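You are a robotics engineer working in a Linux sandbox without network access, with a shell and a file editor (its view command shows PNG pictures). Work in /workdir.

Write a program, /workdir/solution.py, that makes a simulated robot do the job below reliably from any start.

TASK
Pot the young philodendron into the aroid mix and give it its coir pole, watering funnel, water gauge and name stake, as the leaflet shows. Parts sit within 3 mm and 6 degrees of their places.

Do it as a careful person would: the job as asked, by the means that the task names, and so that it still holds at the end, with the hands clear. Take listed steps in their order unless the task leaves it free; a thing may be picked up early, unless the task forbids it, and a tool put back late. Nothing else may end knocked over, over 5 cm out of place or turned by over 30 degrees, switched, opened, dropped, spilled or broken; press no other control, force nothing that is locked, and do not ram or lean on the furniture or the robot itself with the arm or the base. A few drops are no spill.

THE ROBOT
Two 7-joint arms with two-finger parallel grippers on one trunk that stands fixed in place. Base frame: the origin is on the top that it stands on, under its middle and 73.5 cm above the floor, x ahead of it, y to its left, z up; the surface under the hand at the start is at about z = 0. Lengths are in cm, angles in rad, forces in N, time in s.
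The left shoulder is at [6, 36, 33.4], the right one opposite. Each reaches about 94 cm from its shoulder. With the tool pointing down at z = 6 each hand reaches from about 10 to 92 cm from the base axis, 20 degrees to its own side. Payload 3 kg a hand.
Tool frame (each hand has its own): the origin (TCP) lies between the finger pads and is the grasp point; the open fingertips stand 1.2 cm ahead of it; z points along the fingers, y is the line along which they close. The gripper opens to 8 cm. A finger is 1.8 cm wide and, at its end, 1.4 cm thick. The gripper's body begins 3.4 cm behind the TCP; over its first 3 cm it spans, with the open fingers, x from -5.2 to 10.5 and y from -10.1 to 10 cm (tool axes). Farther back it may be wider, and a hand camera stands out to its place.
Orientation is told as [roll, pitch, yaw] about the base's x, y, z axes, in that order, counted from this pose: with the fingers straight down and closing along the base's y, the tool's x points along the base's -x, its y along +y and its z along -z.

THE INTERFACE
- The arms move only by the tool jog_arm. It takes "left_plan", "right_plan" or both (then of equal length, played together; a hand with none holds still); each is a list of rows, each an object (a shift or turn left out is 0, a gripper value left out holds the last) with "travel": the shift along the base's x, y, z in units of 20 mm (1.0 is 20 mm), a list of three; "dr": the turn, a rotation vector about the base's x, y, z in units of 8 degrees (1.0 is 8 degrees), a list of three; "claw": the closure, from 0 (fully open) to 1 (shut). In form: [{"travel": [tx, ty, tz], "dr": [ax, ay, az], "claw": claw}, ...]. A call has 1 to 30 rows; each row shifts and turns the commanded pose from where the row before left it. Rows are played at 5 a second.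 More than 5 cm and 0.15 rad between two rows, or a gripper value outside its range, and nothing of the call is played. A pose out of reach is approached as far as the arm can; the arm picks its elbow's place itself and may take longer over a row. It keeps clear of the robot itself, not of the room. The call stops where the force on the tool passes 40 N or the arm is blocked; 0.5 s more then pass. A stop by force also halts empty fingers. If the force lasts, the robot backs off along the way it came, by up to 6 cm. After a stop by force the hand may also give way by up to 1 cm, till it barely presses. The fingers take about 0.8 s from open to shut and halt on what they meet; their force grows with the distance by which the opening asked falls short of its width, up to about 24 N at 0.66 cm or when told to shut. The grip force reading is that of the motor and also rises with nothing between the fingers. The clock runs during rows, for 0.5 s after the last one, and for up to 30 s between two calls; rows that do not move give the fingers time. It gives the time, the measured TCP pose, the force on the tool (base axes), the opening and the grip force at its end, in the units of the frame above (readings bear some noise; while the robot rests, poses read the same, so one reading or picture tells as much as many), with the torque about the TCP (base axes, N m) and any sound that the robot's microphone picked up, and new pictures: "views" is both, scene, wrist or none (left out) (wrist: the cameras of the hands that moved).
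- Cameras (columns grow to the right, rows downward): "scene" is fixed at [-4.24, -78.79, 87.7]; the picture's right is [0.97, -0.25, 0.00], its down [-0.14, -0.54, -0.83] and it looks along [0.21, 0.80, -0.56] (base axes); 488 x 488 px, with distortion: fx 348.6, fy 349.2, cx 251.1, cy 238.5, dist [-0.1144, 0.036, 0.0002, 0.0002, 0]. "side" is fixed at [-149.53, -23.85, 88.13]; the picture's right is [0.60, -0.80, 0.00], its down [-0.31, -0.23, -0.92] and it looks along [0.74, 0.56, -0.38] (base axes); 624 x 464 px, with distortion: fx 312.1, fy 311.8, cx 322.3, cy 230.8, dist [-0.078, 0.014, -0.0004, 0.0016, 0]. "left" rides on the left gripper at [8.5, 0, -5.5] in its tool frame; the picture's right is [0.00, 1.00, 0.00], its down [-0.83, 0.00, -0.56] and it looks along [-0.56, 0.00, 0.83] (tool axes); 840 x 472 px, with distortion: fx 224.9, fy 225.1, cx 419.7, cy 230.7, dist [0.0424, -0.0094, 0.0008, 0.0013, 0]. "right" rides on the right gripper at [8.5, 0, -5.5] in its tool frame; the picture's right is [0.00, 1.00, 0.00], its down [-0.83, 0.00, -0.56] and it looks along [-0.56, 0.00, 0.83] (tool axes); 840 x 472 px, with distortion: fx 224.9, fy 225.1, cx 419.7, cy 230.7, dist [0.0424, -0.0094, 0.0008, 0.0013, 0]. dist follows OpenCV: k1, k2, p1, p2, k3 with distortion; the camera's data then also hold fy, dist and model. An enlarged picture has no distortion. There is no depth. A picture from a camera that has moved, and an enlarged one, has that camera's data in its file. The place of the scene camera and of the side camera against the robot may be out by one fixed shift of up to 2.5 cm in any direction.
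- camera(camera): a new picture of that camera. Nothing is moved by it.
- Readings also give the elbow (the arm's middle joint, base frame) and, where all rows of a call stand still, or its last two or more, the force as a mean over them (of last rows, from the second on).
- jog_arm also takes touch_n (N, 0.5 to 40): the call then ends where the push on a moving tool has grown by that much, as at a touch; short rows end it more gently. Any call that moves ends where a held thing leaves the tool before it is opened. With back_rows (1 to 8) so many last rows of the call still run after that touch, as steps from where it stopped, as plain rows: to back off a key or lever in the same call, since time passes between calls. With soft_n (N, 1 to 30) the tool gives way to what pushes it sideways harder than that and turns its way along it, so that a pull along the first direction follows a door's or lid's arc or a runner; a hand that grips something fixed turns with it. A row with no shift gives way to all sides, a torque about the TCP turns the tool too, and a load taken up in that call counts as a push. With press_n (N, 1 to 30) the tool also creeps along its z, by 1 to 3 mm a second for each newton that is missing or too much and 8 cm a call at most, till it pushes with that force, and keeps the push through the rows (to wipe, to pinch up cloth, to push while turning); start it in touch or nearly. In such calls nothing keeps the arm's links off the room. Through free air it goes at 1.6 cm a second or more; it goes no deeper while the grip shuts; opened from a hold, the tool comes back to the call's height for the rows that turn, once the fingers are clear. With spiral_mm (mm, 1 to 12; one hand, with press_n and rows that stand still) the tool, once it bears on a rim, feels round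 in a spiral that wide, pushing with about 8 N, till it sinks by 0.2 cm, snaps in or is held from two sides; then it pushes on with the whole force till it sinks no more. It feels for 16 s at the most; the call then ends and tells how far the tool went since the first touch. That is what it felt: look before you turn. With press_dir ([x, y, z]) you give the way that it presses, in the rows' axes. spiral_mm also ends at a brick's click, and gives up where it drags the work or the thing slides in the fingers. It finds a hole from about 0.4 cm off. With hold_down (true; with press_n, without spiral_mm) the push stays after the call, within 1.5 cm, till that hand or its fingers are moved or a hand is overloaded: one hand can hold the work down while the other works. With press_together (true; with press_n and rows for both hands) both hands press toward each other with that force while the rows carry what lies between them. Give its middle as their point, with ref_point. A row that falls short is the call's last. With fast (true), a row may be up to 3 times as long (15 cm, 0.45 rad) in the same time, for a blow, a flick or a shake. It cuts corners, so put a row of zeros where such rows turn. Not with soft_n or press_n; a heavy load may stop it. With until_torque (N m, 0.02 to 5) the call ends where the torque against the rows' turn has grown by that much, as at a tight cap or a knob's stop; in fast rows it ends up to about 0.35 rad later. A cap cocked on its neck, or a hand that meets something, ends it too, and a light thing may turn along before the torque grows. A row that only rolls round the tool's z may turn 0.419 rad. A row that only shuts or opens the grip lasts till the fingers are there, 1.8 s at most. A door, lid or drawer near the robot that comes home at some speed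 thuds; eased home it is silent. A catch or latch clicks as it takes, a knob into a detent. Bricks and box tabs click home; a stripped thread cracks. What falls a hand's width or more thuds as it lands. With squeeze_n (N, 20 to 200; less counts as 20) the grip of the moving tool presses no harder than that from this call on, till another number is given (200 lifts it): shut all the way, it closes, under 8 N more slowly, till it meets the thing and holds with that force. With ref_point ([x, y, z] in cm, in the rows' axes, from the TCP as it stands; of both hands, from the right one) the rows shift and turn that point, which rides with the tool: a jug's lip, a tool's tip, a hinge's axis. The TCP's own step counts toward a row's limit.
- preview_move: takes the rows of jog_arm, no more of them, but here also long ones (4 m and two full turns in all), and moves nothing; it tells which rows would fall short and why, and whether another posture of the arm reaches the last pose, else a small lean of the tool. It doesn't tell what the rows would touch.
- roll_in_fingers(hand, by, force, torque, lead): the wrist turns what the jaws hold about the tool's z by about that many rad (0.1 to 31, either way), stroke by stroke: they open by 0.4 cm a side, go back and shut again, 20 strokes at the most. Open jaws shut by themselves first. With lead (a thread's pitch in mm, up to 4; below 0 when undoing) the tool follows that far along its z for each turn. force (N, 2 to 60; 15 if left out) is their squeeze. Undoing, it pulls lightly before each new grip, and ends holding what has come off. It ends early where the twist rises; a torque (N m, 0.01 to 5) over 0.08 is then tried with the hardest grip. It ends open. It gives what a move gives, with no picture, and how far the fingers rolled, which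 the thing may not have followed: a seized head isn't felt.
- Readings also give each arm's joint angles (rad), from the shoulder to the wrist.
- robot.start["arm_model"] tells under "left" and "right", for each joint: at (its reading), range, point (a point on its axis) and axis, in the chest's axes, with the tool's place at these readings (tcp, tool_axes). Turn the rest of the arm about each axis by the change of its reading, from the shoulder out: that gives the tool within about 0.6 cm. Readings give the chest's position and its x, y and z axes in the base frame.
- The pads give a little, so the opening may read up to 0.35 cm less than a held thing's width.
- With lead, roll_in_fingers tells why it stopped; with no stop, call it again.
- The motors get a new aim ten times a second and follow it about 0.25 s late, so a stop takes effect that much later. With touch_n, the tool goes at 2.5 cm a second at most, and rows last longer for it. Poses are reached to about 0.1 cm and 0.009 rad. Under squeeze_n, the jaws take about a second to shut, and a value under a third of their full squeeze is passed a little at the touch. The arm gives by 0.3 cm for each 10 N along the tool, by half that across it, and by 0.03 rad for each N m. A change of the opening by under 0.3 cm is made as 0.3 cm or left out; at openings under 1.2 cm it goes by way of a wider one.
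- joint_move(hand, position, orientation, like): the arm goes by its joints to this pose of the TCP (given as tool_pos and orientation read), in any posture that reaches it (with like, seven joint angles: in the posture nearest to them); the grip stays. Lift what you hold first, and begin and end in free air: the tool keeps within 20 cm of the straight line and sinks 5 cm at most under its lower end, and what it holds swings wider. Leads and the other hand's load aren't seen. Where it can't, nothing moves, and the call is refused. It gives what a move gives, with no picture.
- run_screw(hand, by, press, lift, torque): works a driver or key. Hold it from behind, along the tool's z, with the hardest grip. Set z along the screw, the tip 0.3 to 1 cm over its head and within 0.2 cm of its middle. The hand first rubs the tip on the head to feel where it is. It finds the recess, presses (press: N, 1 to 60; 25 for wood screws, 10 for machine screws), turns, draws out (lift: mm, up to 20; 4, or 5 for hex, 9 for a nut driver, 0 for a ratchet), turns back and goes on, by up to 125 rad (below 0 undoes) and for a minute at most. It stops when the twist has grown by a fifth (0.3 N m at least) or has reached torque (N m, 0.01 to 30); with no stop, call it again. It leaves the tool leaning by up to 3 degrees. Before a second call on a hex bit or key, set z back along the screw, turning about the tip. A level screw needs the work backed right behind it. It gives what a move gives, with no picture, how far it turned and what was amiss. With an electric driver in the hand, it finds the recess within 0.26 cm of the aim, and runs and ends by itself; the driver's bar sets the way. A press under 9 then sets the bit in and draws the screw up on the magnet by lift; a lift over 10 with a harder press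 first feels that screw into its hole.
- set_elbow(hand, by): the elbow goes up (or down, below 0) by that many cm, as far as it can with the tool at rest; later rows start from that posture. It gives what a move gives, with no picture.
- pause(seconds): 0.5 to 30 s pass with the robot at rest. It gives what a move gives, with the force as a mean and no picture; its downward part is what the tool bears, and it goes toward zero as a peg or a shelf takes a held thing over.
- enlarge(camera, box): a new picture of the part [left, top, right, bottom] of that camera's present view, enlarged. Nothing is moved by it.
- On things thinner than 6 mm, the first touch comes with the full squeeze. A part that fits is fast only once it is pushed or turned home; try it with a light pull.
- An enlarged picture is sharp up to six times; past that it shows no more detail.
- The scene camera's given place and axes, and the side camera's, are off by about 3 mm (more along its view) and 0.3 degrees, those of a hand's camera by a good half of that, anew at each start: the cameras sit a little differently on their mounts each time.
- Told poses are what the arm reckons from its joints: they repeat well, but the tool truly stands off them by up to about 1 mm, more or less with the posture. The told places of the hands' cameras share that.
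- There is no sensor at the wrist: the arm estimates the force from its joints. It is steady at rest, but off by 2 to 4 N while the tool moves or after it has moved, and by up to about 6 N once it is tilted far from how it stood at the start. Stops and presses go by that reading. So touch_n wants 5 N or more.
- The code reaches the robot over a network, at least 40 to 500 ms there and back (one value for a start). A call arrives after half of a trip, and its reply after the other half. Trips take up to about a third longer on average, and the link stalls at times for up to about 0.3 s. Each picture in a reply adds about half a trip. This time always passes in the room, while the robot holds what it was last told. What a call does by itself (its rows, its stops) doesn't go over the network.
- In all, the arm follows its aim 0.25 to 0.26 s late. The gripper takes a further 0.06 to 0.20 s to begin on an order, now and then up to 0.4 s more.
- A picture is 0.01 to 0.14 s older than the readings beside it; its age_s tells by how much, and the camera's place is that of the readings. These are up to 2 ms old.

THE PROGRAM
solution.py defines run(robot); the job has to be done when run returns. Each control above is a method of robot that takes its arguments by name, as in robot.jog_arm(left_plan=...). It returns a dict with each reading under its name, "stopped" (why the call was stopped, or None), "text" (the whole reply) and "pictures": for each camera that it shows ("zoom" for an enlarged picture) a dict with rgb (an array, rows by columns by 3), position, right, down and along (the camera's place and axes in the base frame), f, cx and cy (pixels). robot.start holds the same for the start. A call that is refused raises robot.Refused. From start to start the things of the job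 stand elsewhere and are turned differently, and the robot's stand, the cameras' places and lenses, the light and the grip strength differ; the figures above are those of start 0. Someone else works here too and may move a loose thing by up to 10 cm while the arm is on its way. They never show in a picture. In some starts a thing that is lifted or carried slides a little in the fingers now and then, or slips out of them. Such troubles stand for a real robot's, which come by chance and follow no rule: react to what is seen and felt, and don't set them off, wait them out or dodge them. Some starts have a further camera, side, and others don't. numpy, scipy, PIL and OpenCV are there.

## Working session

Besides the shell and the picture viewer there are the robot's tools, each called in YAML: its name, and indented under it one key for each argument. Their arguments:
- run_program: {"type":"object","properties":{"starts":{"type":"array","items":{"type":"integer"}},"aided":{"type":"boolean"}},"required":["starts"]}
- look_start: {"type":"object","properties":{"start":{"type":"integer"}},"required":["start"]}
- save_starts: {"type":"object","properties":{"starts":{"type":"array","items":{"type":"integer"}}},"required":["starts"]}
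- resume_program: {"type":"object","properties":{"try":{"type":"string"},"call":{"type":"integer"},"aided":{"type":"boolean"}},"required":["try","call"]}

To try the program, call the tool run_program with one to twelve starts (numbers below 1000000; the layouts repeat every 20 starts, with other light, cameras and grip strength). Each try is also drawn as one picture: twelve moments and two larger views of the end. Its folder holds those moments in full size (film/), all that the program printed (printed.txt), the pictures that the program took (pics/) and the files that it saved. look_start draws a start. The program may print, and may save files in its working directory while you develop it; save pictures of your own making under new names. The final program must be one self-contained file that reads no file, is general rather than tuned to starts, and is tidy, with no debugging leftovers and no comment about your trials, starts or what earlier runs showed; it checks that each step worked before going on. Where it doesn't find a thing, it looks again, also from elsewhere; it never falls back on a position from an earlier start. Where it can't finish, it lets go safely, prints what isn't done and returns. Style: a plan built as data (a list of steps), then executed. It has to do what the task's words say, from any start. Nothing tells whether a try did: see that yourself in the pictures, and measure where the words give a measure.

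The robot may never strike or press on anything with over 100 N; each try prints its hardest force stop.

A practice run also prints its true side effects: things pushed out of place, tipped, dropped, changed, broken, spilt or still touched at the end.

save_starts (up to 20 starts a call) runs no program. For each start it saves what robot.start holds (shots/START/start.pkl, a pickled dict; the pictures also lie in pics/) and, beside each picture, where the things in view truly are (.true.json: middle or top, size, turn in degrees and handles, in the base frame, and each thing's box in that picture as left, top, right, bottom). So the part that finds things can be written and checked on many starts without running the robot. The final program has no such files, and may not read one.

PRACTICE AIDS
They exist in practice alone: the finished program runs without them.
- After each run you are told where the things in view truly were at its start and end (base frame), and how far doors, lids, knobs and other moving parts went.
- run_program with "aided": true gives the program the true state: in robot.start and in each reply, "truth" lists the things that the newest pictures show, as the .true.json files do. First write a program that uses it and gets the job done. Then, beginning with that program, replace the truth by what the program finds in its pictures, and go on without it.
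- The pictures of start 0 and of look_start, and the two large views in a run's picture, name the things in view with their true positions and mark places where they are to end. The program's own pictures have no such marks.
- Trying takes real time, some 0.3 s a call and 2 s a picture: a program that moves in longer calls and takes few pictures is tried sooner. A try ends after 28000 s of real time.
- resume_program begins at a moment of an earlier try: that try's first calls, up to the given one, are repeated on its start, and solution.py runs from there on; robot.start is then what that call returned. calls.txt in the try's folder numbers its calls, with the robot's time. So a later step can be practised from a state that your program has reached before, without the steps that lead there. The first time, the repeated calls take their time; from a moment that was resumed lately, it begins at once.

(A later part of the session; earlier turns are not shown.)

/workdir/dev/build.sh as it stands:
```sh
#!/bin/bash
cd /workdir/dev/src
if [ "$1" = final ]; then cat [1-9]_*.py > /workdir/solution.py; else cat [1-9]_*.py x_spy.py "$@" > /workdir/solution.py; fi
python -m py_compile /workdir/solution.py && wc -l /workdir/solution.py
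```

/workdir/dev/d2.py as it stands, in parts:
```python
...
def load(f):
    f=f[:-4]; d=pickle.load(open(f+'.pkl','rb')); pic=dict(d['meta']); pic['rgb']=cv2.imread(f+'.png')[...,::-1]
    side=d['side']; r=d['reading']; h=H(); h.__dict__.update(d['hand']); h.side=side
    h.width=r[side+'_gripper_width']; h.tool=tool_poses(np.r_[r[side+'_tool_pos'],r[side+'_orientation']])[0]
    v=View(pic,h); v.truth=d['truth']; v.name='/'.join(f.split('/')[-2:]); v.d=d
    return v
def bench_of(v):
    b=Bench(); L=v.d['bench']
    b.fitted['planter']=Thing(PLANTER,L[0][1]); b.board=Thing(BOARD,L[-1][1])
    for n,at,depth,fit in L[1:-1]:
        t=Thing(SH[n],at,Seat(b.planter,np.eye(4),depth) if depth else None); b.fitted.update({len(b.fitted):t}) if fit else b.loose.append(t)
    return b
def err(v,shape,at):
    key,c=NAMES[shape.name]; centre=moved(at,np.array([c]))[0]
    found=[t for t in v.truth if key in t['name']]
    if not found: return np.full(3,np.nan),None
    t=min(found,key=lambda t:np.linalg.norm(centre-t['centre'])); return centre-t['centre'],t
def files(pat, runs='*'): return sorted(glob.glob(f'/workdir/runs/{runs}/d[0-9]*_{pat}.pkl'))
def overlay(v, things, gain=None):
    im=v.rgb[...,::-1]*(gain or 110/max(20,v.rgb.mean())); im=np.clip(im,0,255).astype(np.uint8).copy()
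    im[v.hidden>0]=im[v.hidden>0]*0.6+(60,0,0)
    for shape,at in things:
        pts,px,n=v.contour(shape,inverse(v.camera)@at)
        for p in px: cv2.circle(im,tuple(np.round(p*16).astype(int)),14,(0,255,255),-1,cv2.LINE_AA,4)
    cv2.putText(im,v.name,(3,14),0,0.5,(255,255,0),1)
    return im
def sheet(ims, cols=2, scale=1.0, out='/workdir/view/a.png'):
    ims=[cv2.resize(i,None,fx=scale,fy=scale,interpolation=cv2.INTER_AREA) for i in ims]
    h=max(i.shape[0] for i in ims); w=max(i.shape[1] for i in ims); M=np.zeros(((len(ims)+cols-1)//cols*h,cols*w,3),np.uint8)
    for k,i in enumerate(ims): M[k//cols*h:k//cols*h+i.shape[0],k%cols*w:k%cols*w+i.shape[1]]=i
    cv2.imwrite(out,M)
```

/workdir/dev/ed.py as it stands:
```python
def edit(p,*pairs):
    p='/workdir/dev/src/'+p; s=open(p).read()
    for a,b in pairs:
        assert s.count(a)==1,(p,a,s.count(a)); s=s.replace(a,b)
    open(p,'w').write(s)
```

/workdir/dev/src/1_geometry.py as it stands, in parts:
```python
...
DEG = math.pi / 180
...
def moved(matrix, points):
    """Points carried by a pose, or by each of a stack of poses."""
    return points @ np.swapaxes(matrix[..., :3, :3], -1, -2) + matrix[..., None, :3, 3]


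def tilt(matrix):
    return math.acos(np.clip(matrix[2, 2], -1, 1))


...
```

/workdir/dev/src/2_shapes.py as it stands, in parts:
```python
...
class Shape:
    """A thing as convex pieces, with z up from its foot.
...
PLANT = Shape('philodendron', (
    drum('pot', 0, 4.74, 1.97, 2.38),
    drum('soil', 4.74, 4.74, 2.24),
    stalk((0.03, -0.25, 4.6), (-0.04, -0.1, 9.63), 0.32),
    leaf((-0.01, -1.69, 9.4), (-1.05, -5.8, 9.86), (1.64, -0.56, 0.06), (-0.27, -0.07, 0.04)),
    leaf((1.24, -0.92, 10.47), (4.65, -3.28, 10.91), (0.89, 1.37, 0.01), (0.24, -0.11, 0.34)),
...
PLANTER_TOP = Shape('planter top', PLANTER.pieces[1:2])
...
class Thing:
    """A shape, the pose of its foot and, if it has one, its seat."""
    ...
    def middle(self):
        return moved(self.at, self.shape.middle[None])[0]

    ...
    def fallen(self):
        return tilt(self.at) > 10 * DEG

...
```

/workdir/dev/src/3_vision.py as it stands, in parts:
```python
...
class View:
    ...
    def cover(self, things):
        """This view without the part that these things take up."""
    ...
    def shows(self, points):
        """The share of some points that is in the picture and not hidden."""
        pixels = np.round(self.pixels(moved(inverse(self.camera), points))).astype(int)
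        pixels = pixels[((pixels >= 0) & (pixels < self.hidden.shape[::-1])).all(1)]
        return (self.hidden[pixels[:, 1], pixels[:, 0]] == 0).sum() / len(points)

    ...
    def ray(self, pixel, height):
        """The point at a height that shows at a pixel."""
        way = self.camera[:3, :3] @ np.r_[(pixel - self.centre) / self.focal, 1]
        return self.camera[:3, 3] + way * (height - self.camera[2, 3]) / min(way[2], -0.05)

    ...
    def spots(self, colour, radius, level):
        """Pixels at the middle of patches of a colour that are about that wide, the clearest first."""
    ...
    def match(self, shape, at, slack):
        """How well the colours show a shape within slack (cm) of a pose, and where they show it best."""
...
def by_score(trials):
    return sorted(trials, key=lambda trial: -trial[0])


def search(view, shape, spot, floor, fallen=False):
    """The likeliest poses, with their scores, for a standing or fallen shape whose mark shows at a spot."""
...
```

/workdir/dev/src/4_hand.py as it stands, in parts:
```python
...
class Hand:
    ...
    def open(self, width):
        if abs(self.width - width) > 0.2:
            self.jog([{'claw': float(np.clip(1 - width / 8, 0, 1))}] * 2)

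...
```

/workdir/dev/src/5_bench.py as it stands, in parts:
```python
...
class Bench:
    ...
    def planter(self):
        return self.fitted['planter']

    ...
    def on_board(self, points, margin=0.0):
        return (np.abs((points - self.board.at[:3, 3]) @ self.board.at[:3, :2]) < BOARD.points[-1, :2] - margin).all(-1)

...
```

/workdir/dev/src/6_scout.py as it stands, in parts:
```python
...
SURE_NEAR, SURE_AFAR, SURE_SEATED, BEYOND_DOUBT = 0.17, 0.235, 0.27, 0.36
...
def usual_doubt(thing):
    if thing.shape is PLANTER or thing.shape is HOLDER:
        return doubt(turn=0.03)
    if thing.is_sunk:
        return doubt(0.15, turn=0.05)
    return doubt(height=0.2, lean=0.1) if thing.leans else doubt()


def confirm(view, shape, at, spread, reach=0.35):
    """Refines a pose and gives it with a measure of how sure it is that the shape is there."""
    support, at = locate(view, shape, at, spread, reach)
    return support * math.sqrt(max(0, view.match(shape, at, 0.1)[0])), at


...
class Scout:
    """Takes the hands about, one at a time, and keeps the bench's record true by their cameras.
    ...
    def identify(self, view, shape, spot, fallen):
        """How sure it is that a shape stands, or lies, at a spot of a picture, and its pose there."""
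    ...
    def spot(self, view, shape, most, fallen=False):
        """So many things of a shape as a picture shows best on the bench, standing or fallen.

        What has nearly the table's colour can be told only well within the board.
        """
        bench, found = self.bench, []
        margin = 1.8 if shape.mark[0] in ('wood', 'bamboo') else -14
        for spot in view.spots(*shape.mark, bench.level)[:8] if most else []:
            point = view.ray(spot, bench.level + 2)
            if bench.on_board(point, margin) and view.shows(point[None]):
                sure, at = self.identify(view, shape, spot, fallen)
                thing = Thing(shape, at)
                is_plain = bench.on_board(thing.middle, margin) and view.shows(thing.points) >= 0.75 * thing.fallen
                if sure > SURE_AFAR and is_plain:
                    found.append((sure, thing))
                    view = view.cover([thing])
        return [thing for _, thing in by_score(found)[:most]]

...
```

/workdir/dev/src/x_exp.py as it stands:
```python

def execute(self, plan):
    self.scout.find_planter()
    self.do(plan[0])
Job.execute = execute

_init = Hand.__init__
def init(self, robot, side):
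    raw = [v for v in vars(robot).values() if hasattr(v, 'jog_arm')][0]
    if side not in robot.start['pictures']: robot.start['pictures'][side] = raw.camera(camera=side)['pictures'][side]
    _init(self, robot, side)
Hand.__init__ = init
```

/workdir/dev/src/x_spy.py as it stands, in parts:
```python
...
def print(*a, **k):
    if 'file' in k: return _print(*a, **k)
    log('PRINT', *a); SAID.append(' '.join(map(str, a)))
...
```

View /tmp/m0.png

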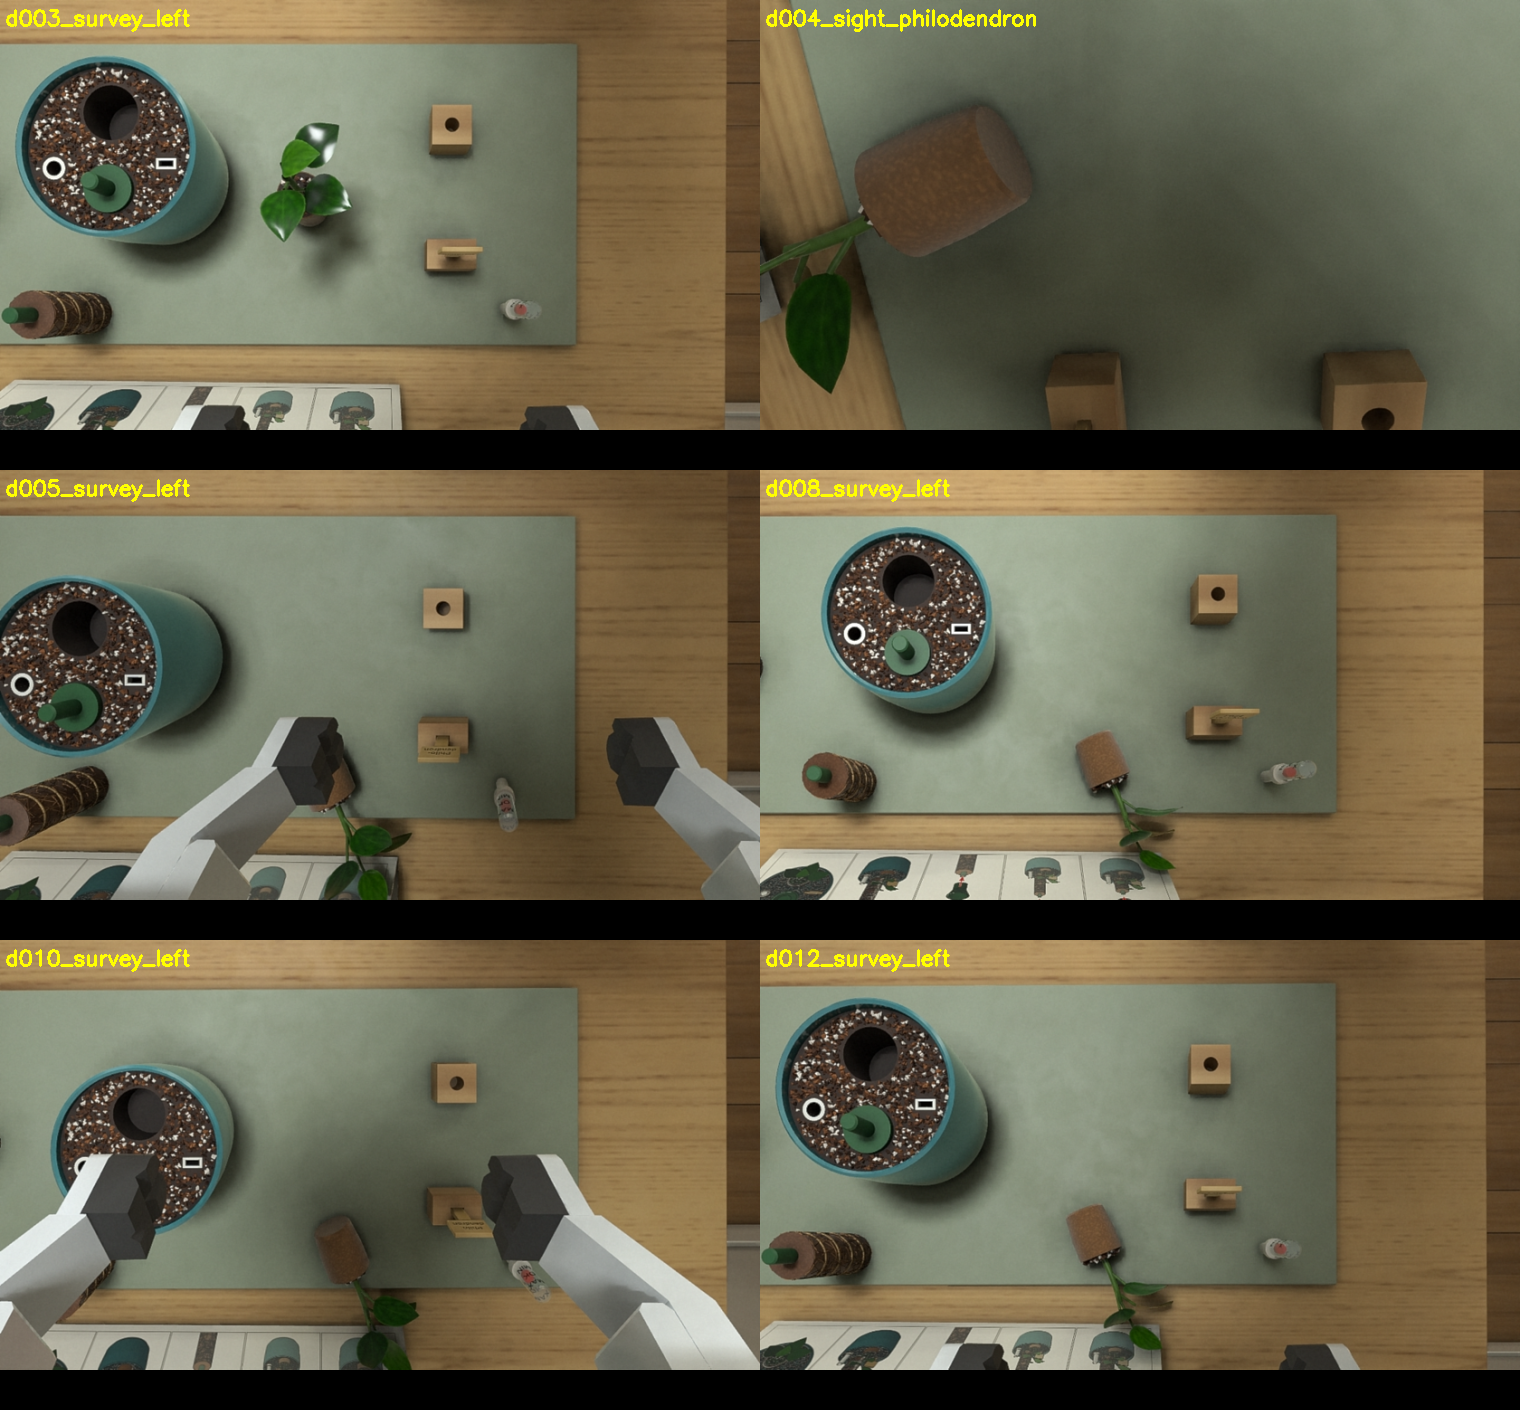

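```bash
cd /workdir && sed -n 94,113p dev/src/2_shapes.py; sed -n 1,43p dev/src/3_vision.py; sed -n 95,200p dev/src/3_vision.py; cat > /tmp/t.py <<'E'
exec(open('/workdir/dev/d2.py').read())
ims=[]
for f in files('survey_left','054_start0')[3:]:
    v=load(f); b=bench_of(v); v=v.cover([Thing(PLANTER_TOP,b.planter.at)])
    for spot in v.spots(*PLANT.mark,b.level)[:8]:
        p=v.ray(spot,b.level+2); print(v.name,p,b.on_board(p,-14),v.shows(p[None]))
        if np.linalg.norm(p[:2]-(53,26))<8:
            best=[]
            for sc,at in search(v,PLANT,spot,b.floor,True):
                s,a=confirm(v,PLANT,at,usual_doubt(Thing(PLANT,at))); print('    match %.2f sure %.2f'%(sc,s),err(v,PLANT,a)[0],'tilt %.0f'%(tilt(a)/DEG), 'side %.0f'%(math.atan2(-a[2,1],-a[2,0])/DEG)); best.append((s,a))
            ims.append(overlay(v,[(PLANT,by_score(best)[0][1])]))
sheet(ims,cols=2,scale=0.9)
E
python /tmp/t.py
```

```text
PLANT = Shape('philodendron', (
    drum('pot', 0, 4.74, 1.97, 2.38),
    drum('soil', 4.74, 4.74, 2.24),
    stalk((0.03, -0.25, 4.6), (-0.04, -0.1, 9.63), 0.32),
    leaf((-0.01, -1.69, 9.4), (-1.05, -5.8, 9.86), (1.64, -0.56, 0.06), (-0.27, -0.07, 0.04)),
    leaf((1.24, -0.92, 10.47), (4.65, -3.28, 10.91), (0.89, 1.37, 0.01), (0.24, -0.11, 0.34)),
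    leaf((-1.23, -0.62, 10.88), (-5.38, -1.94, 12.36), (0.46, -1.65, 0.02), (-0.12, 0.1, 0.55)),
    leaf((0.13, -0.34, 12.73), (0.62, -3.57, 15.13), (1.27, 0.19, 0.07), (-0.06, 0.02, 0.44)),
), ('leaf', 2.5), (
    Grip((0.25, -1.5, 13.7), 0, (282,), (10, -5, 20), 4.4, 4.0, 2.6, -5.5),
    Grip((0.25, -1.5, 13.7), 0, (102,), (-10, -20, 5), 4.4, 4.0, 2.6, -5.5),
    Grip((0.25, -1.5, 13.7), 0, (282, 102), (10, -50, 50), 4.4, 4.0, 2.6, -5.5),
), falls=((35, 86), (80, 86), (125, 86), (180, 72), (230, 70), (292, 70), (345, 72)), rescues=(
    Grip((0, -0.2, 6.2), 0.5, ANY_HEADING, (85, 55, 95), 3.2, 4.0, 0.6),
), rocks=18, is_soft=True)

GAUGE = Shape('water gauge', (
    drum('white', 0, 2.66, 0.59),
    drum('white', 2.66, 3.47, 1.01),
    drum('clear', 3.47, 7.5, 0.81),


# ---------------------------------------------------------------- seeing

# Logs of red / green, blue / green and brightness, each against the board's; then their spreads.
COLOURS = {
    'board': (0.00, -0.01, -0.10, 0.012, 0.025, 0.35),
    'table': (0.26, -0.24, -0.15, 0.02, 0.03, 0.30),
    'wood': (0.255, -0.185, -0.20, 0.025, 0.04, 0.38),
    'bamboo': (0.205, -0.24, -0.15, 0.03, 0.06, 0.38),
    'white': (0.07, 0.08, 0.05, 0.028, 0.03, 0.38),
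    'clear': (0.04, 0.06, -0.20, 0.04, 0.03, 0.25),
    'red': (0.59, 0.05, -0.42, 0.18, 0.05, 0.30),
    'coir': (0.29, -0.18, -1.10, 0.05, 0.07, 0.32),
    'clay': (0.38, -0.16, -0.96, 0.045, 0.05, 0.36),
    'pot': (0.21, -0.045, -1.05, 0.07, 0.06, 0.42),
    'soil': (0.26, -0.02, -0.95, 0.10, 0.075, 0.45),
    'hole': (0.17, 0.03, -1.60, 0.08, 0.12, 0.60),
    'leaf': (-0.50, -0.73, -1.05, 0.16, 0.30, 0.38),
    'stalk': (-0.16, -0.56, -1.27, 0.07, 0.15, 0.30),
    'green': (-0.30, -0.19, -0.87, 0.085, 0.07, 0.40),
    'shade': (-0.43, -0.26, -1.40, 0.12, 0.08, 0.35),
    'rim': (-0.42, 0.16, -0.27, 0.085, 0.03, 0.25),
    'glaze': (-0.19, 0.02, -0.58, 0.07, 0.03, 0.28),
}
UNSEEN = 0.2


def camera_pose(picture):
    matrix = np.eye(4)
    matrix[:3, :3] = np.stack([picture['right'], picture['down'], picture['along']], 1)
    matrix[:3, 3] = picture['position']
    return matrix


def fill(canvas, pixels, value):
    """Paints the convex hull of some pixels and gives the indices of its corners."""
    pixels = np.clip(pixels, -4000, 4000).astype(np.float32)
    corners = cv2.convexHull(pixels, returnPoints=False)[:, 0]
    cv2.fillConvexPoly(canvas, np.round(pixels[corners] * 16).astype(np.int32), value, shift=4)
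    return corners


            if near.sum() < 6000:
                return
            middle, wide = np.median(tint[near], axis=0), np.array([0.03, 0.05])
        self.hand.board_colour = np.median(logs[near], axis=0)

    def paint(self, shape, seen, corner=(0, 0), size=None, shrink=1):
        """A map of which piece shows where (counted from 1), and each piece's outline."""
        eye = inverse(seen)[2, 3]
        order = sorted(range(len(shape.pieces)), key=lambda i: (
            shape.pieces[i].colour != 'clear', i if shape.pieces[i].points[-1, 2] < eye else 99 - i))
        labels = np.zeros(self.hidden.shape if size is None else size[::-1], np.uint8)
        outlines = {}
        for i in order:
            points = shape.pieces[i].points
            pixels = (self.pixels(moved(seen, points)) + 0.5) / shrink - 0.5 - corner
            outlines[i] = points[fill(labels, pixels, i + 1)]
        return labels, outlines

    def ray(self, pixel, height):
        """The point at a height that shows at a pixel."""
        way = self.camera[:3, :3] @ np.r_[(pixel - self.centre) / self.focal, 1]
        return self.camera[:3, 3] + way * (height - self.camera[2, 3]) / min(way[2], -0.05)

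    def likeness(self, colour, shrink):
        """For each pixel of the shrunk picture, how well the colour explains it, from 0 to 1."""
        if shrink not in self.likenesses:
            small = cv2.resize(cv2.GaussianBlur(self.rgb, (0, 0), 1.0), None, fx=1 / shrink, fy=1 / shrink,
                               interpolation=cv2.INTER_AREA)
            logs = np.log(small + 5) - self.hand.board_colour
            tint = np.dstack([logs[..., 0] - logs[..., 1], logs[..., 2] - logs[..., 1], logs.mean(2)])
            odds = np.array([-np.log(model[3:]).sum() - 4 * np.log1p((((tint - model[:3]) / model[3:]) ** 2).sum(2) / 5)
                             for model in COLOURS.values()])
            maps = np.exp(0.4 * (odds - odds.max(0))).astype(np.float32)
            maps[:, cv2.resize(self.hidden, small.shape[1::-1], interpolation=cv2.INTER_NEAREST) > 0] = UNSEEN
            self.likenesses[shrink] = dict(zip(COLOURS, maps))
        return self.likenesses[shrink][colour]

    def spots(self, colour, radius, level):
        """Pixels at the middle of patches of a colour that are about that wide, the clearest first."""
        size = radius * self.focal / (self.camera[2, 3] - level - 3)
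        shrink = 2 if size < 20 else 4
        likeness = self.likeness(colour, shrink)
        near, far = (cv2.GaussianBlur(likeness, (0, 0), k * size / shrink) for k in (0.6, 2.0))
        patch = near - far
        window = np.ones((2 * int(size / shrink) + 1,) * 2, np.uint8)
        rows, columns = np.nonzero((patch == cv2.dilate(patch, window)) & (patch > 0.1))
        order = np.argsort(-patch[rows, columns])
        return np.c_[columns, rows][order] * shrink + (shrink - 1) / 2

    def match(self, shape, at, slack):
        """How well the colours show a shape within slack (cm) of a pose, and where they show it best."""
        seen = inverse(self.camera) @ at
        points = moved(seen, shape.points)
        if points[:, 2].min() < 1.5:
            return 0.0, at
        scale = self.focal / points[:, 2].mean()
        pixels = self.pixels(points)
        shrink = 2 if np.ptp(pixels, axis=0).max() < 200 else 4
        band, play = max(2, round(0.5 * scale / shrink)), math.ceil(slack * scale / shrink)
        limit = np.array(self.hidden.shape[::-1])
        if (pixels.max(0) < 0).any() or (pixels.min(0) > limit).any():
            return 0.0, at
        pixels = np.clip(pixels, -limit, 2 * limit)
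        corner = np.floor(pixels.min(0) / shrink).astype(int) - band - 1
        size = np.ceil(pixels.max(0) / shrink).astype(int) + band + 2 - corner
        labels = self.paint(shape, seen, corner, size, shrink)[0]
        around = (cv2.dilate(labels, np.ones((2 * band + 1,) * 2, np.uint8)) > 0) & (labels == 0)
        colours = [piece.colour for piece in shape.pieces]
        crop = np.array([[1, 0, play - corner[0]], [0, 1, play - corner[1]]], float)
        scores, weights = np.zeros((2 * play + 1,) * 2), 1e-6
        for colour in set(colours):
            inside = np.array([False] + [other == colour for other in colours])[labels]
            if inside.sum() > 3:
                template = (inside / inside.sum() - around / max(1, around.sum())).astype(np.float32)
                part = cv2.warpAffine(self.likeness(colour, shrink), crop, (size + 2 * play).tolist(),
                                      flags=cv2.INTER_NEAREST, borderValue=UNSEEN)
                scores += math.sqrt(inside.sum()) * cv2.matchTemplate(part, template, cv2.TM_CCORR)
                weights += math.sqrt(inside.sum())
        shift = np.array(np.unravel_index(scores.argmax(), scores.shape)[::-1]) - play
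        middle = moved(at, shape.middle[None])[0]
        step = self.ray(self.pixels(moved(seen, shape.middle[None])[0]) + shift * shrink, middle[2]) - middle
        return scores.max() / weights, pose(*step) @ at

    def contour(self, shape, seen):
        """Points of the thing on the edges that should show, with their pixels and normals."""
        labels, outlines = self.paint(shape, seen)
        colours = np.array([''] + [piece.colour for piece in shape.pieces])
        rank = np.zeros(len(colours), int)
        rank[np.array(list(outlines)) + 1] = np.arange(1, len(colours))
        size = np.array(labels.shape[::-1])
        found = []
        for i, corners in outlines.items():
            if not shape.pieces[i].sharp or len(corners) < 3:
                continue
            ring = np.r_[corners, corners[:1]]
            sides = np.diff(self.pixels(moved(seen, ring)), axis=0)
            lengths = np.linalg.norm(sides, axis=1) + 1e-9
            ends = np.cumsum(lengths)
            along = np.linspace(0, ends[-1], int(np.clip(ends[-1] / 5, 24, 150)), endpoint=False) + 0.1
            side = np.minimum(np.searchsorted(ends, along), len(ends) - 1)
            share = 1 - (ends[side] - along) / lengths[side]
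            points = ring[side] + share[:, None] * (ring[side + 1] - ring[side])
            pixels = self.pixels(moved(seen, points))
            normals = sides[side][:, ::-1] * (1, -1) / lengths[side, None]
            keep = ((pixels > 4) & (pixels < size - 5)).all(1)
            points, pixels, normals = points[keep], pixels[keep], normals[keep]
054_start0/d008_survey_left [57.24 26.98  2.89] True 1.0
    match 0.35 sure 0.19 [ 0.18 -0.17  0.79] tilt 109 side 124
    match 0.33 sure 0.22 [ 1.07 -0.93 -1.13] tilt 80 side -111
    match 0.31 sure 0.18 [ 0.49 -0.1   1.24] tilt 65 side -172
    match 0.30 sure 0.17 [ 0.95 -0.86  0.6 ] tilt 100 side 83
054_start0/d010_survey_left [53.98 26.71  2.89] True 1.0
    match 0.36 sure 0.07 [-1.8   2.13  1.55] tilt 83 side 91
    match 0.37 sure 0.07 [-3.16  3.02  1.91] tilt 67 side 160
    match 0.36 sure 0.08 [-1.44  2.9   0.98] tilt 59 side -122
    match 0.37 sure 0.09 [-0.77  3.13  0.16] tilt 85 side 146
054_start0/d010_survey_left [58.11 25.96  2.89] True 1.0
    match 0.44 sure 0.11 [-1.36  1.05  1.45] tilt 97 side 176
    match 0.40 sure 0.10 [-0.36  1.93 -0.69] tilt 81 side -50
    match 0.43 sure 0.11 [-1.3   0.75  1.6 ] tilt 101 side 158
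    match 0.36 sure 0.10 [-0.64  1.12  0.58] tilt 72 side -24
054_start0/d010_survey_left [59.5   0.08  2.89] True 0.0
054_start0/d012_survey_left [57.46 26.52  2.89] True 1.0
    match 0.36 sure 0.23 [ 0.22 -0.36  1.07] tilt 84 side 110
    match 0.37 sure 0.16 [ 1.12 -1.25 -0.4 ] tilt 87 side -86
    match 0.31 sure 0.17 [ 1.57 -2.69 -0.37] tilt 81 side -21
    match 0.32 sure 0.15 [ 0.35 -1.02  1.59] tilt 82 side 76
054_start0/d012_survey_left [60.76 44.56  2.89] True 0.0
054_start0/d012_survey_left [60.8   9.15  2.89] True 0.0
```

```bash
cd /workdir && sed -n 20,62p dev/src/2_shapes.py; sed -n 199,232p dev/src/2_shapes.py; cat dev/t_mc.py | head -40; cat > /tmp/t.py <<'E'
exec(open('/workdir/dev/d2.py').read())
ROOT=Shape('root',PLANT.pieces[:3])
n=0; fs=[]
for f in files('survey_*','0[3-5]*'):
    d=pickle.load(open(f,'rb')); t=[t for t in d['truth'] if 'philo' in t['name']]
    if t and t[0]['tilt']>45 and t[0]['centre'][2]<7 and d['bench']: fs.append(f)
print(len(fs), sorted({f.split('/')[-2] for f in fs}))
pickle.dump(fs,open('/tmp/fallen.pkl','wb'))
E
python /tmp/t.py
```

```text
    so many degrees. Blur is the least slide between the fingers that a picture can tell. A hollow thing
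    goes over a peg.
    """

    def __init__(self, name, pieces, mark=None, grips=(), falls=(), rescues=(), rocks=0, blur=0.1,
                 is_round=False, is_soft=False, is_hollow=False):
        self.name, self.pieces, self.mark, self.blur = name, pieces, mark, blur
        self.grips, self.falls, self.rescues, self.rocks = grips, falls, rescues, rocks
        self.is_round, self.is_soft, self.is_hollow = is_round, is_soft, is_hollow
        self.points = np.concatenate([piece.points for piece in pieces])
        self.middle = (self.points.min(0) + self.points.max(0)) / 2

    def above(self, height):
        """The shape without what lies under a height."""
        pieces = [piece._replace(points=np.maximum(piece.points, (-99, -99, height)))
                  for piece in self.pieces if piece.points[:, 2].max() > height]
        return Shape(self.name, pieces, self.mark, is_round=self.is_round)

    def skin(self):
        halves = [np.split(piece.points, 2) for piece in self.pieces]
        return np.concatenate([np.linspace(*pair, 7).reshape(-1, 3) for pair in halves])


def drum(colour, low, high, radius, top_radius=None, at=(0.0, 0.0)):
    """An upright cylinder or cone; a disc where low and high are the same."""
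    top_radius = top_radius or radius
    turn = np.linspace(0, math.tau, 48 if radius > 3 else 32, endpoint=False)
    rings = [np.stack([at[0] + r * np.cos(turn), at[1] + r * np.sin(turn), np.full(len(turn), h)], 1)
             for h, r in sorted({(low, radius), (high, top_radius)})]
    bulk = [(*at, low + (high - low) * t, radius + (top_radius - radius) * t)
            for t in np.linspace(0, 1, math.ceil((high - low) / 2) + 1)]
    return Piece(colour, np.concatenate(rings), np.array(bulk))


def block(colour, low, high, size, at=(0.0, 0.0)):
    corners = np.array([(at[0] + sx * size[0] / 2, at[1] + sy * size[1] / 2, h)
                        for h in sorted({low, high}) for sx in (-1, 1) for sy in (-1, 1)])
    radius = min(0.7, min(size) / 2 + 0.1)
    inset = np.array([0.7, 0.7, 0]) * radius
    bulk = np.unique(lattice(corners.min(0) + inset, corners.max(0) - inset, 1.5).round(1), axis=0)
    return Piece(colour, corners, np.c_[bulk, np.full(len(bulk), radius)])

    @property
    def fallen(self):
        return tilt(self.at) > 10 * DEG

    @property
    def leans(self):
        """Whether it lies otherwise than it would on a flat top."""
        angles = np.radians([angle for _, angle in self.shape.falls])
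        return self.fallen and (self.shape.is_soft or (np.abs(angles - tilt(self.at)) > DEG).all())

    def misfit(self):
        """How far the thing is off its seat, where 1 is the most that is let pass."""
        off = inverse(self.seat.at) @ self.at
        shift = moved(off, self.shape.middle[None])[0] - self.shape.middle
        turn = 0 if self.shape.is_round else abs(heading(off))
        return max(math.hypot(*shift[:2]) / 0.45, abs(shift[2]) / 0.35, tilt(off) / (5 * DEG), turn / (4 * DEG))

    def hides(self, other, eye):
        """Whether this thing would be in front, where it and another show at the same spot."""
        if self.seat and self.seat.base is other:
            return True
        if other.seat and other.seat.base is self:
            return False
        return np.linalg.norm(self.middle - eye) < np.linalg.norm(other.middle - eye)

    def columns(self):
        """Rows of x, y, top and radius: what a hand coming from above has to miss."""
        bulk = np.concatenate([piece.bulk for piece in self.shape.pieces])
        points = moved(self.at, bulk[:, :3])
        points[:, 2] += bulk[:, 3] * math.sin(tilt(self.at))
        return np.c_[points, bulk[:, 3]]


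# ---------------------------------------------------------------- the plan
import os
os.environ['OMP_NUM_THREADS']=os.environ['OPENBLAS_NUM_THREADS']='1'
exec(open('/workdir/dev/fake.py').read())
def scene(seed):
    rng=np.random.default_rng(seed)
    job=None
    while job is None or len(job.bench.loose)<9: s=int(rng.integers(20)); job=make(s)
    b=job.bench; k=int(rng.choice(eval(os.environ.get('KS','[0,0,1,2,5,5,5,6,6]'))))
    for step in PLAN[:k+1]:
        seat=Seat(b.fitted[step.base],step.offset,step.depth)
        th=min((t for t in b.loose if t.shape is step.shape),key=lambda t:apart(t.at,seat.at)); b.remove(th)
        if step is not PLAN[k]: b.fitted[step.part]=Thing(step.shape,seat.at,seat)
    S=th.shape
    def gap(t):
        c=t.columns(); return b.clearance(np.c_[c[:,:2],c[:,2]-c[:,3]][None],c[:,3],None)[0]
    while True:
        side,ang=S.falls[rng.integers(len(S.falls))] if rng.random()<.8 else (0,0)
        if S is STAKE: side,ang=90,90
        at=pose(pitch=ang*DEG,yaw=rng.uniform(0,7))@pose(yaw=-side*DEG)
        p=th.middle+(seat.at[:3,3]-th.middle)*max(0,rng.uniform(-1,1))+rng.normal(0,6,3)
        at=pose(*(p-Thing(S,at).middle))@at
        t=Thing(S,grounded(S,at,lambda _:b.floor(p)))
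        if gap(t)<0 or not b.on_board(p,-12) or len(set(b.on_board(t.points[::5])))>1 and not b.on_board(p,.5): continue
        if S is POLE and ang and rng.random()<.6:
            d=np.cross(at[:3,2],(0,0,1))*rng.choice([-1,1])*.2
            for _ in range(rng.integers(60)):
                q=Thing(S,grounded(S,pose(*d)@t.at,lambda _:b.floor(t.middle+d)))
                if gap(q)<0 or not b.on_board(q.middle,-12): break
                t=q
        g=gap(t); b.loose.append(t); return s,k,job,t,seat,g
if __name__=='__main__':
  for seed in map(int,sys.argv[1:]):
    s,k,job,t,seat,g=scene(seed); b=job.bench; t0=time.time()
    out=f'{seed} s{s} {PLAN[k].part[:10]} tilt{tilt(t.at)/DEG:.0f} at{t.middle[:2]-b.planter.at[:2,3]} ax{math.atan2(t.at[1,2],t.at[0,2])/DEG:.0f} gap{g:.1f}:'
    for n in range(8):
        m=b.next_move(job.scout.hands,[t],seat)
        if m and m.seat is seat: out+=' FIT'; break
        if m:
            out+=' stop%.0f(%.0f>%.0f)'%(tilt(m.seat.at)/DEG,m.grasp.pick[4]/DEG,m.grasp.place[4]/DEG); b.remove(t)
            at=m.seat.at if not t.shape.is_round else tool_poses(m.grasp.place)[0]@inverse(m.grasp.hold)
528 ['031_start1', '031_start13', '031_start2', '031_start4', '031_start6', '032_start36', '033_start1', '033_start12', '033_start13', '033_start2', '033_start3', '033_start4', '033_start6', '033_start7', '035_start1', '035_start12', '035_start14', '035_start15', '035_start17', '035_start4', '054_start0']
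```

```bash
cd /workdir && cat > dev/t_root.py <<'E'
import os
os.environ['OMP_NUM_THREADS']=os.environ['OPENBLAS_NUM_THREADS']='1'
exec(open('/workdir/dev/d2.py').read()); cv2.setNumThreads(1)
import random
ROOT=Shape('root',PLANT.pieces[:3])
fs=pickle.load(open('/tmp/fallen.pkl','rb')); random.Random(0).shuffle(fs)
fs=[f for f in fs if '054_' in f and 'left' in f]+[f for f in fs if '054_' not in f][:300]
R=[]
for f in fs[int(sys.argv[1])::2]:
    v=load(f); b=bench_of(v); t=[t for t in v.truth if 'philo' in t['name']][0]
    others=[x for x in b.loose if x.shape is not PLANT]
    v=v.cover([Thing(PLANTER_TOP,b.planter.at)]+others)
    for spot in v.spots(*PLANT.mark,b.level)[:8]:
        p=v.ray(spot,b.level+2)
        if not (b.on_board(p,-14) and v.shows(p[None])): continue
        T=[]
        for sc,at in search(v,PLANT,spot,b.floor,True):
            if sc<=.16: continue
            sp=usual_doubt(Thing(PLANT,at)); s,a=confirm(v,PLANT,at,sp)
            r0=v.match(ROOT,a,1.0)[1]; s2,a2=confirm(v,ROOT,r0,sp)
            T.append((sc,s,s2,np.linalg.norm(err(v,PLANT,a)[0]),np.linalg.norm(err(v,PLANT,a2)[0]),v.match(PLANT,a2,.1)[0],v.shows(moved(a,PLANT.points)),a,a2))
        if T: R.append((v.name,np.linalg.norm(p[:2]-t['centre'][:2]),T))
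pickle.dump(R,open('/tmp/root%s.pkl'%sys.argv[1],'wb'))
E
time (python dev/t_root.py 0 & python dev/t_root.py 1; wait)
cat > /tmp/an.py <<'E'
import pickle,numpy as np,collections
R=pickle.load(open('/tmp/root0.pkl','rb'))+pickle.load(open('/tmp/root1.pkl','rb'))
pics=collections.defaultdict(list)
for n,d,T in R: pics[n]+=[t for t in T if t[6]>=.75]
pics={k:v for k,v in pics.items() if v}
print(len(pics))
def ev(name,score,e,thr):
    got=[max(v,key=score) for v in pics.values()]; E=np.array([g[e] for g in got if score(g)>thr])
    print(name,thr,'found',len(E),'err<1:',(E<1).sum(),'1-2.5:',((E>=1)&(E<2.5)).sum(),'>2.5:',(E>=2.5).sum(), '>6:',(E>6).sum())
for thr in (.275,.24,.21): ev('full',lambda t:t[1],3,thr)
for thr in (.5,.4,.35,.3): ev('root',lambda t:t[2],4,thr)
for thr in (.35,.3,.275,.25): ev('mean',lambda t:(t[1]+t[2])/2,3,thr)
for k,v in pics.items():
    if k.startswith('054'): print(k,[np.round(t[:6],2).tolist() for t in v])
E
python /tmp/an.py
```

```text
170
full 0.275 found 87 err<1: 84 1-2.5: 3 >2.5: 0 >6: 0
full 0.24 found 115 err<1: 107 1-2.5: 8 >2.5: 0 >6: 0
full 0.21 found 133 err<1: 118 1-2.5: 15 >2.5: 0 >6: 0
root 0.5 found 2 err<1: 2 1-2.5: 0 >2.5: 0 >6: 0
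root 0.4 found 20 err<1: 16 1-2.5: 4 >2.5: 0 >6: 0
root 0.35 found 53 err<1: 34 1-2.5: 18 >2.5: 1 >6: 0
root 0.3 found 102 err<1: 69 1-2.5: 30 >2.5: 3 >6: 0
mean 0.35 found 31 err<1: 28 1-2.5: 3 >2.5: 0 >6: 0
mean 0.3 found 87 err<1: 78 1-2.5: 9 >2.5: 0 >6: 0
mean 0.275 found 103 err<1: 90 1-2.5: 13 >2.5: 0 >6: 0
mean 0.25 found 121 err<1: 107 1-2.5: 14 >2.5: 0 >6: 0
054_start0/d012_survey_left [[0.36, 0.23, 0.36, 1.15, 0.78, 0.34], [0.37, 0.16, 0.28, 1.72, 1.75, 0.36], [0.31, 0.17, 0.32, 3.14, 3.14, 0.31], [0.32, 0.15, 0.33, 1.92, 1.88, 0.27]]
054_start0/d010_survey_left [[0.36, 0.1, 0.02, 4.15, 3.57, 0.3], [0.44, 0.11, 0.1, 1.83, 1.98, 0.38], [0.4, 0.09, 0.04, 1.8, 2.69, 0.37], [0.38, 0.07, 0.04, 2.22, 2.35, 0.36], [0.44, 0.11, 0.09, 2.25, 2.16, 0.38], [0.4, 0.11, 0.07, 3.21, 3.19, 0.39], [0.43, 0.11, 0.09, 2.19, 2.05, 0.4], [0.37, 0.07, 0.04, 2.37, 2.45, 0.35]]
054_start0/d008_survey_left [[0.35, 0.19, 0.31, 0.83, 0.76, 0.34], [0.33, 0.22, 0.37, 1.82, 1.95, 0.33], [0.31, 0.18, 0.29, 1.34, 1.21, 0.31], [0.3, 0.17, 0.33, 1.42, 1.16, 0.29]]
real	2m37.459s
user	4m56.603s
sys	0m1.677s
```

```bash
cd /workdir && cat > dev/t_fp.py <<'E'
import os
os.environ['OMP_NUM_THREADS']=os.environ['OPENBLAS_NUM_THREADS']='1'
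exec(open('/workdir/dev/d2.py').read()); cv2.setNumThreads(1)
import random
fs=files('survey_*','03[6-9]*')+files('survey_*','04*')+files('survey_*','054*'); random.Random(0).shuffle(fs)
out=[];n=0
for f in fs[int(sys.argv[1])::2]:
    d=pickle.load(open(f,'rb')); t=[t for t in d['truth'] if 'philo' in t['name']]
    if not d['bench'] or not d['truth'] or (t and t[0]['centre'][2]<12): continue
    if max([x['centre'][2] for x in d['truth'] if 'pole' in x['name']]+[0])>12: continue
    v=load(f); b=bench_of(v); n+=1
    v=v.cover([Thing(PLANTER_TOP,b.planter.at)]+[x for x in b.fitted.values() if x is not b.planter])
    sc=Scout.__new__(Scout); sc.bench=b
    for spot in v.spots(*PLANT.mark,b.level)[:8]:
        p=v.ray(spot,b.level+2)
        if b.on_board(p,-14) and v.shows(p[None]):
            s,at=sc.identify(v,PLANT,spot,True); th=Thing(PLANT,at)
            if b.on_board(th.middle,-14) and v.shows(th.points)>=.75: out.append((round(s,3),v.name,th.middle.round().tolist()))
    if n>=110: break
print(n,len(out),sorted(out)[::-1][:5])
E
time (python dev/t_fp.py 0 & python dev/t_fp.py 1; wait)
python - <<'E'
exec(open('dev/ed.py').read())
edit('6_scout.py', ("""        What has nearly the table's colour can be told only well within the board.
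""", """        What has nearly the table's colour can be told only well within the board. Fallen leaves show faintly.
"""), ("if sure > SURE_AFAR and is_plain:", "if sure > (SURE_NEAR if fallen and shape.is_soft else SURE_AFAR) and is_plain:"))
E
awk 'length>120' dev/src/[1-7]_*.py; dev/build.sh x_exp.py
```

```text
110 24 [(0.076, '041_start6/d050_survey_right', [54.0, -14.0, 4.0]), (0.065, '040_start17/d018_survey_right', [47.0, -21.0, 5.0]), (0.056, '036_start102/d028_survey_right', [38.0, -34.0, 5.0]), (0.05, '041_start17/d045_survey_right', [45.0, -21.0, 6.0]), (0.045, '039_start2/d046_survey_right', [40.0, -34.0, 3.0])]
110 23 [(0.072, '039_start9/d088_survey_right', [39.0, -25.0, 6.0]), (0.068, '038_start9/d064_survey_right', [39.0, -25.0, 6.0]), (0.056, '041_start18/d035_survey_right', [32.0, -15.0, 5.0]), (0.048, '039_start9/d027_survey_right', [38.0, -26.0, 4.0]), (0.045, '038_start10/d039_survey_right', [39.0, -29.0, 3.0])]
1890 /workdir/solution.py
real	0m29.865s
user	0m58.180s
sys	0m0.575s
```

resume_program:
  try: "054_start0"
  call: 30
  aided: true

```text
start 0: the program ran to its end; ended at 595 s after 269 calls; force stops 0; side effects: none; picture: runs/055_start0/film.png
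truly, at the start (base frame, cm): young philodendron middle [38.5, 20.4, 8.5], turned 165.0 degrees; coir pole section middle [36.5, -17.2, 5.4], turned 131.0 degrees; coir pole section middle [48.5, -24.5, 5.4], turned 71.0 degrees; coir pole section middle [49.0, -4.8, 5.4], turned -92.0 degrees; watering funnel middle [38.8, -30.0, 3.3], turned -170.0 degrees; water gauge middle [48.5, 39.6, 4.8], turned -157.0 degrees; bamboo name stake middle [43.1, 33.5, 4.9], turned -90.0 degrees; leaflet middle [66.2, 7.3, 13.3], turned -91.0 degrees; glazed planter middle [35.0, 3.5, 6.4], turned -90.0 degrees; work board middle [36.2, 3.5, 1.8], turned -90.0 degrees
truly, at the end (base frame, cm): young philodendron middle [30.1, 3.8, 14.1], turned -90.0 degrees; coir pole section middle [36.5, -17.2, 5.4], turned 131.0 degrees; coir pole section middle [48.5, -24.5, 5.4], turned 71.0 degrees; coir pole section middle [49.0, -4.8, 5.4], turned -92.0 degrees; watering funnel middle [38.8, -30.0, 3.3], turned -170.0 degrees; water gauge middle [48.5, 39.6, 4.8], turned -157.0 degrees; bamboo name stake middle [43.1, 33.5, 4.9], turned -90.0 degrees
1 troubles; Not fitted: water gauge, name stake, first pole section, second pole section, third pole section, funnel. calls 267 t 594.9 cpu 69
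```

```bash
cd /workdir && cp dev/final_v44.py solution.py && R=$(ls runs | tail -1) && grep -v "jog\|confirm\|stock\|^   " runs/$R/log.txt | cut -c1-190 | head -50
```

```text
[7 p1] calibrated True [ 8.74 -0.11 -5.62]
[10 p2] planter err [-0.01 -0.03 -0.01] tilt 0.0/0 yaw -90.3/-90.0 board err [ 0.06 -0.19 -0.01] tilt 0.0/0 yaw -90.0/-90.0
[15 p3] GRASP 2s None
[15 p3] SHOVE 17s philodendron [51.27 24.46  4.98] ('left', array([48.39, 27.05,  3.9 ]), array([  0.,  30., 111.]), array([46.69, 16.39,  3.9 ]))
[30 p4] GRASP 1s right philodendron tilt 88 at [50.75 16.38  4.65] grip 3 [50. 15.  4.] [  7.   2. 225.] -> board18 [ 30. -13.   8.] [  7.  72. 180.]
[40 p5] calibrated True [ 8.33  0.01 -5.34]
[52 p7] SIGHT philodendron False [46.12 10.41  2.89] err [-0.53  0.61 -0.23] tilt 87.7/90 yaw -66.7/-45.0 
[52 p7] PRINT philodendron: it is no longer where it was
[83 p10] GRASP 2s right philodendron tilt 89 at [51.29 15.78  4.84] grip 3 [50. 15.  4.] [  4.   1. 225.] -> board18 [ 30. -12.   8.] [  4.  72. 180.]
[94 p11] SIGHT philodendron True [45.93 10.45  2.99] err [-0.01  0.04 -0.13] tilt 89.8/90 yaw -35.3/-45.0 
[97 p12] SIGHT philodendron True [45.91 10.48  3.02] err [-0.02  0.07 -0.12] tilt 90.0/90 yaw -36.6/-45.0 
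[102 p13]     held fit 0.31 foot [-0.   0.  -0.3] swing 0.0 before err [ 0.14  0.11 -0.22] tilt 90.0/87 yaw -36.6/-43.0
[102 p13] HELD slid -0.30 err [0.12 0.14 0.08] tilt 90.0/87 yaw -36.6/-43.0
[108 p14]     held fit 0.32 foot [-0.  0.  0.] swing 0.0 before err [ 0.22 -0.1   0.1 ] tilt 18.1/15 yaw -79.3/-81.0
[108 p14]     held fit 0.31 foot [-0.08  0.    0.03] swing 0.0 before err [-0.07 -0.08  0.2 ] tilt 18.1/15 yaw -79.3/-81.0
[108 p14] HELD slid 0.00 err [ 0.22 -0.1   0.1 ] tilt 18.1/15 yaw -79.3/-81.0
[113 p14] LOWER philodendron gap -0.00 [ 0.02 -0.03]
[123 p15] GRASP 6s left philodendron tilt 87 at [28.29 -8.6   4.39] grip 3 [ 27. -10.   4.] [ -24.   -2. -178.] -> board87 [35. 19.  4.] [ -24.   -2. -133.]
[136 p16] SIGHT philodendron True [20.83 -9.81  2.74] err [-0.04  0.04 -0.09] tilt 86.1/86 yaw -124.2/-94.0 
[139 p17] SIGHT philodendron True [20.88 -9.8   2.75] err [-0.01  0.01 -0.03] tilt 85.8/86 yaw -124.1/-94.0 
[144 p18]     held fit 0.12 foot [-0.    0.   -0.09] swing 0.0 before err [-0.06  0.02 -0.14] tilt 85.8/87 yaw -124.1/-97.0
[144 p18] HELD slid 0.00 err [-0.06  0.02 -0.14] tilt 85.8/87 yaw -124.1/-97.0
[150 p19]     held fit 0.14 foot [-0.    0.   -0.04] swing 0.0 before err [ 0.01 -0.1  -0.06] tilt 87.4/88 yaw -81.1/-49.0
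[150 p19] HELD slid 0.00 err [ 0.01 -0.1  -0.06] tilt 87.4/88 yaw -81.1/-49.0
[155 p19] LOWER philodendron gap -0.36 [ 0.05 -0.06]
[183 p22] GRASP 2s right philodendron tilt 85 at [37.95 18.77  4.82] grip 3 [37. 18.  4.] [ -3. -10. 231.] -> board0 [ 28. -23.   7.] [ -0.  75. -82.]
[195 p23] SIGHT philodendron True [32.34 13.61  2.73] err [-0.02  0.08 -0.12] tilt 86.8/87 yaw 6.3/-36.0 
[198 p24] SIGHT philodendron True [32.29 13.58  2.71] err [-0.06  0.06 -0.14] tilt 86.8/87 yaw 6.2/-36.0 
[203 p25]     held fit 0.11 foot [-0.    0.   -0.01] swing 0.0 before err [-0.13  0.01 -0.13] tilt 86.7/87 yaw 6.2/-34.0
[203 p25] HELD slid 0.00 err [-0.13  0.01 -0.13] tilt 86.7/87 yaw 6.2/-34.0
[211 p26]     held fit 0.26 foot [-1.91  0.    0.51] swing 0.0 before err [ 0.05  0.12 -0.01] tilt 0.2/2 yaw 53.3/51.0
[211 p26] HELD slid 0.00 err [ 0.05  0.12 -0.01] tilt 0.2/2 yaw 53.3/51.0
[216 p26] LOWER philodendron gap 0.06 [0.03 0.02]
[225 p27] GRASP 0s right philodendron tilt 0 at [ 29.34 -23.75   8.45] grip 0 [ 30. -23.  15.] [ -0.  20. -30.] -> planter0 [30.  3. 20.] [ -0.  20. 192.]
[233 p28] SIGHT philodendron True [ 28.39 -22.33   0.89] err [ 0.03  0.11 -0.01] tilt 0.0/0 yaw 48.3/48.0 
[236 p29] SIGHT philodendron True [ 28.38 -22.32   0.89] err [ 0.02  0.11 -0.01] tilt 0.0/0 yaw 48.2/48.0 
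[239 p30] SIGHT philodendron True [ 28.38 -22.34   0.86] err [ 0.02  0.09 -0.04] tilt 0.0/0 yaw 48.1/48.0 
[244 p31]     held fit 0.42 foot [-0.04  0.   -0.05] swing 0.2 before err [-0.17 -0.13 -0.02] tilt 2.3/1 yaw 43.0/46.0
[244 p31] HELD slid 0.00 err [-0.17 -0.13 -0.02] tilt 2.3/1 yaw 43.0/46.0
[251 p32] SIGHT planter True [34.97  3.53  0.89] err [ 0.07  0.03 -0.01] tilt 0.0/0 yaw -90.0/-90.0 
[253 p33]     held fit 0.46 foot [-0.05  0.   -0.01] swing 0.2 before err [ 0.01  0.3  -0.07] tilt 0.4/2 yaw -90.2/-89.0
[253 p33] HELD slid 0.00 err [ 0.01  0.3  -0.07] tilt 0.4/2 yaw -90.2/-89.0
[258 p33] LOWER philodendron gap 0.04 [0.   0.15]
[262 p34] SIGHT philodendron True [32.04  3.45  6.52] err [ 0.06 -0.03  0.01] tilt 0.4/0 yaw -89.6/-90.0 misfit 0.38
[267 p34] PRINT Not fitted: water gauge, name stake, first pole section, second pole section, third pole section, funnel.
```

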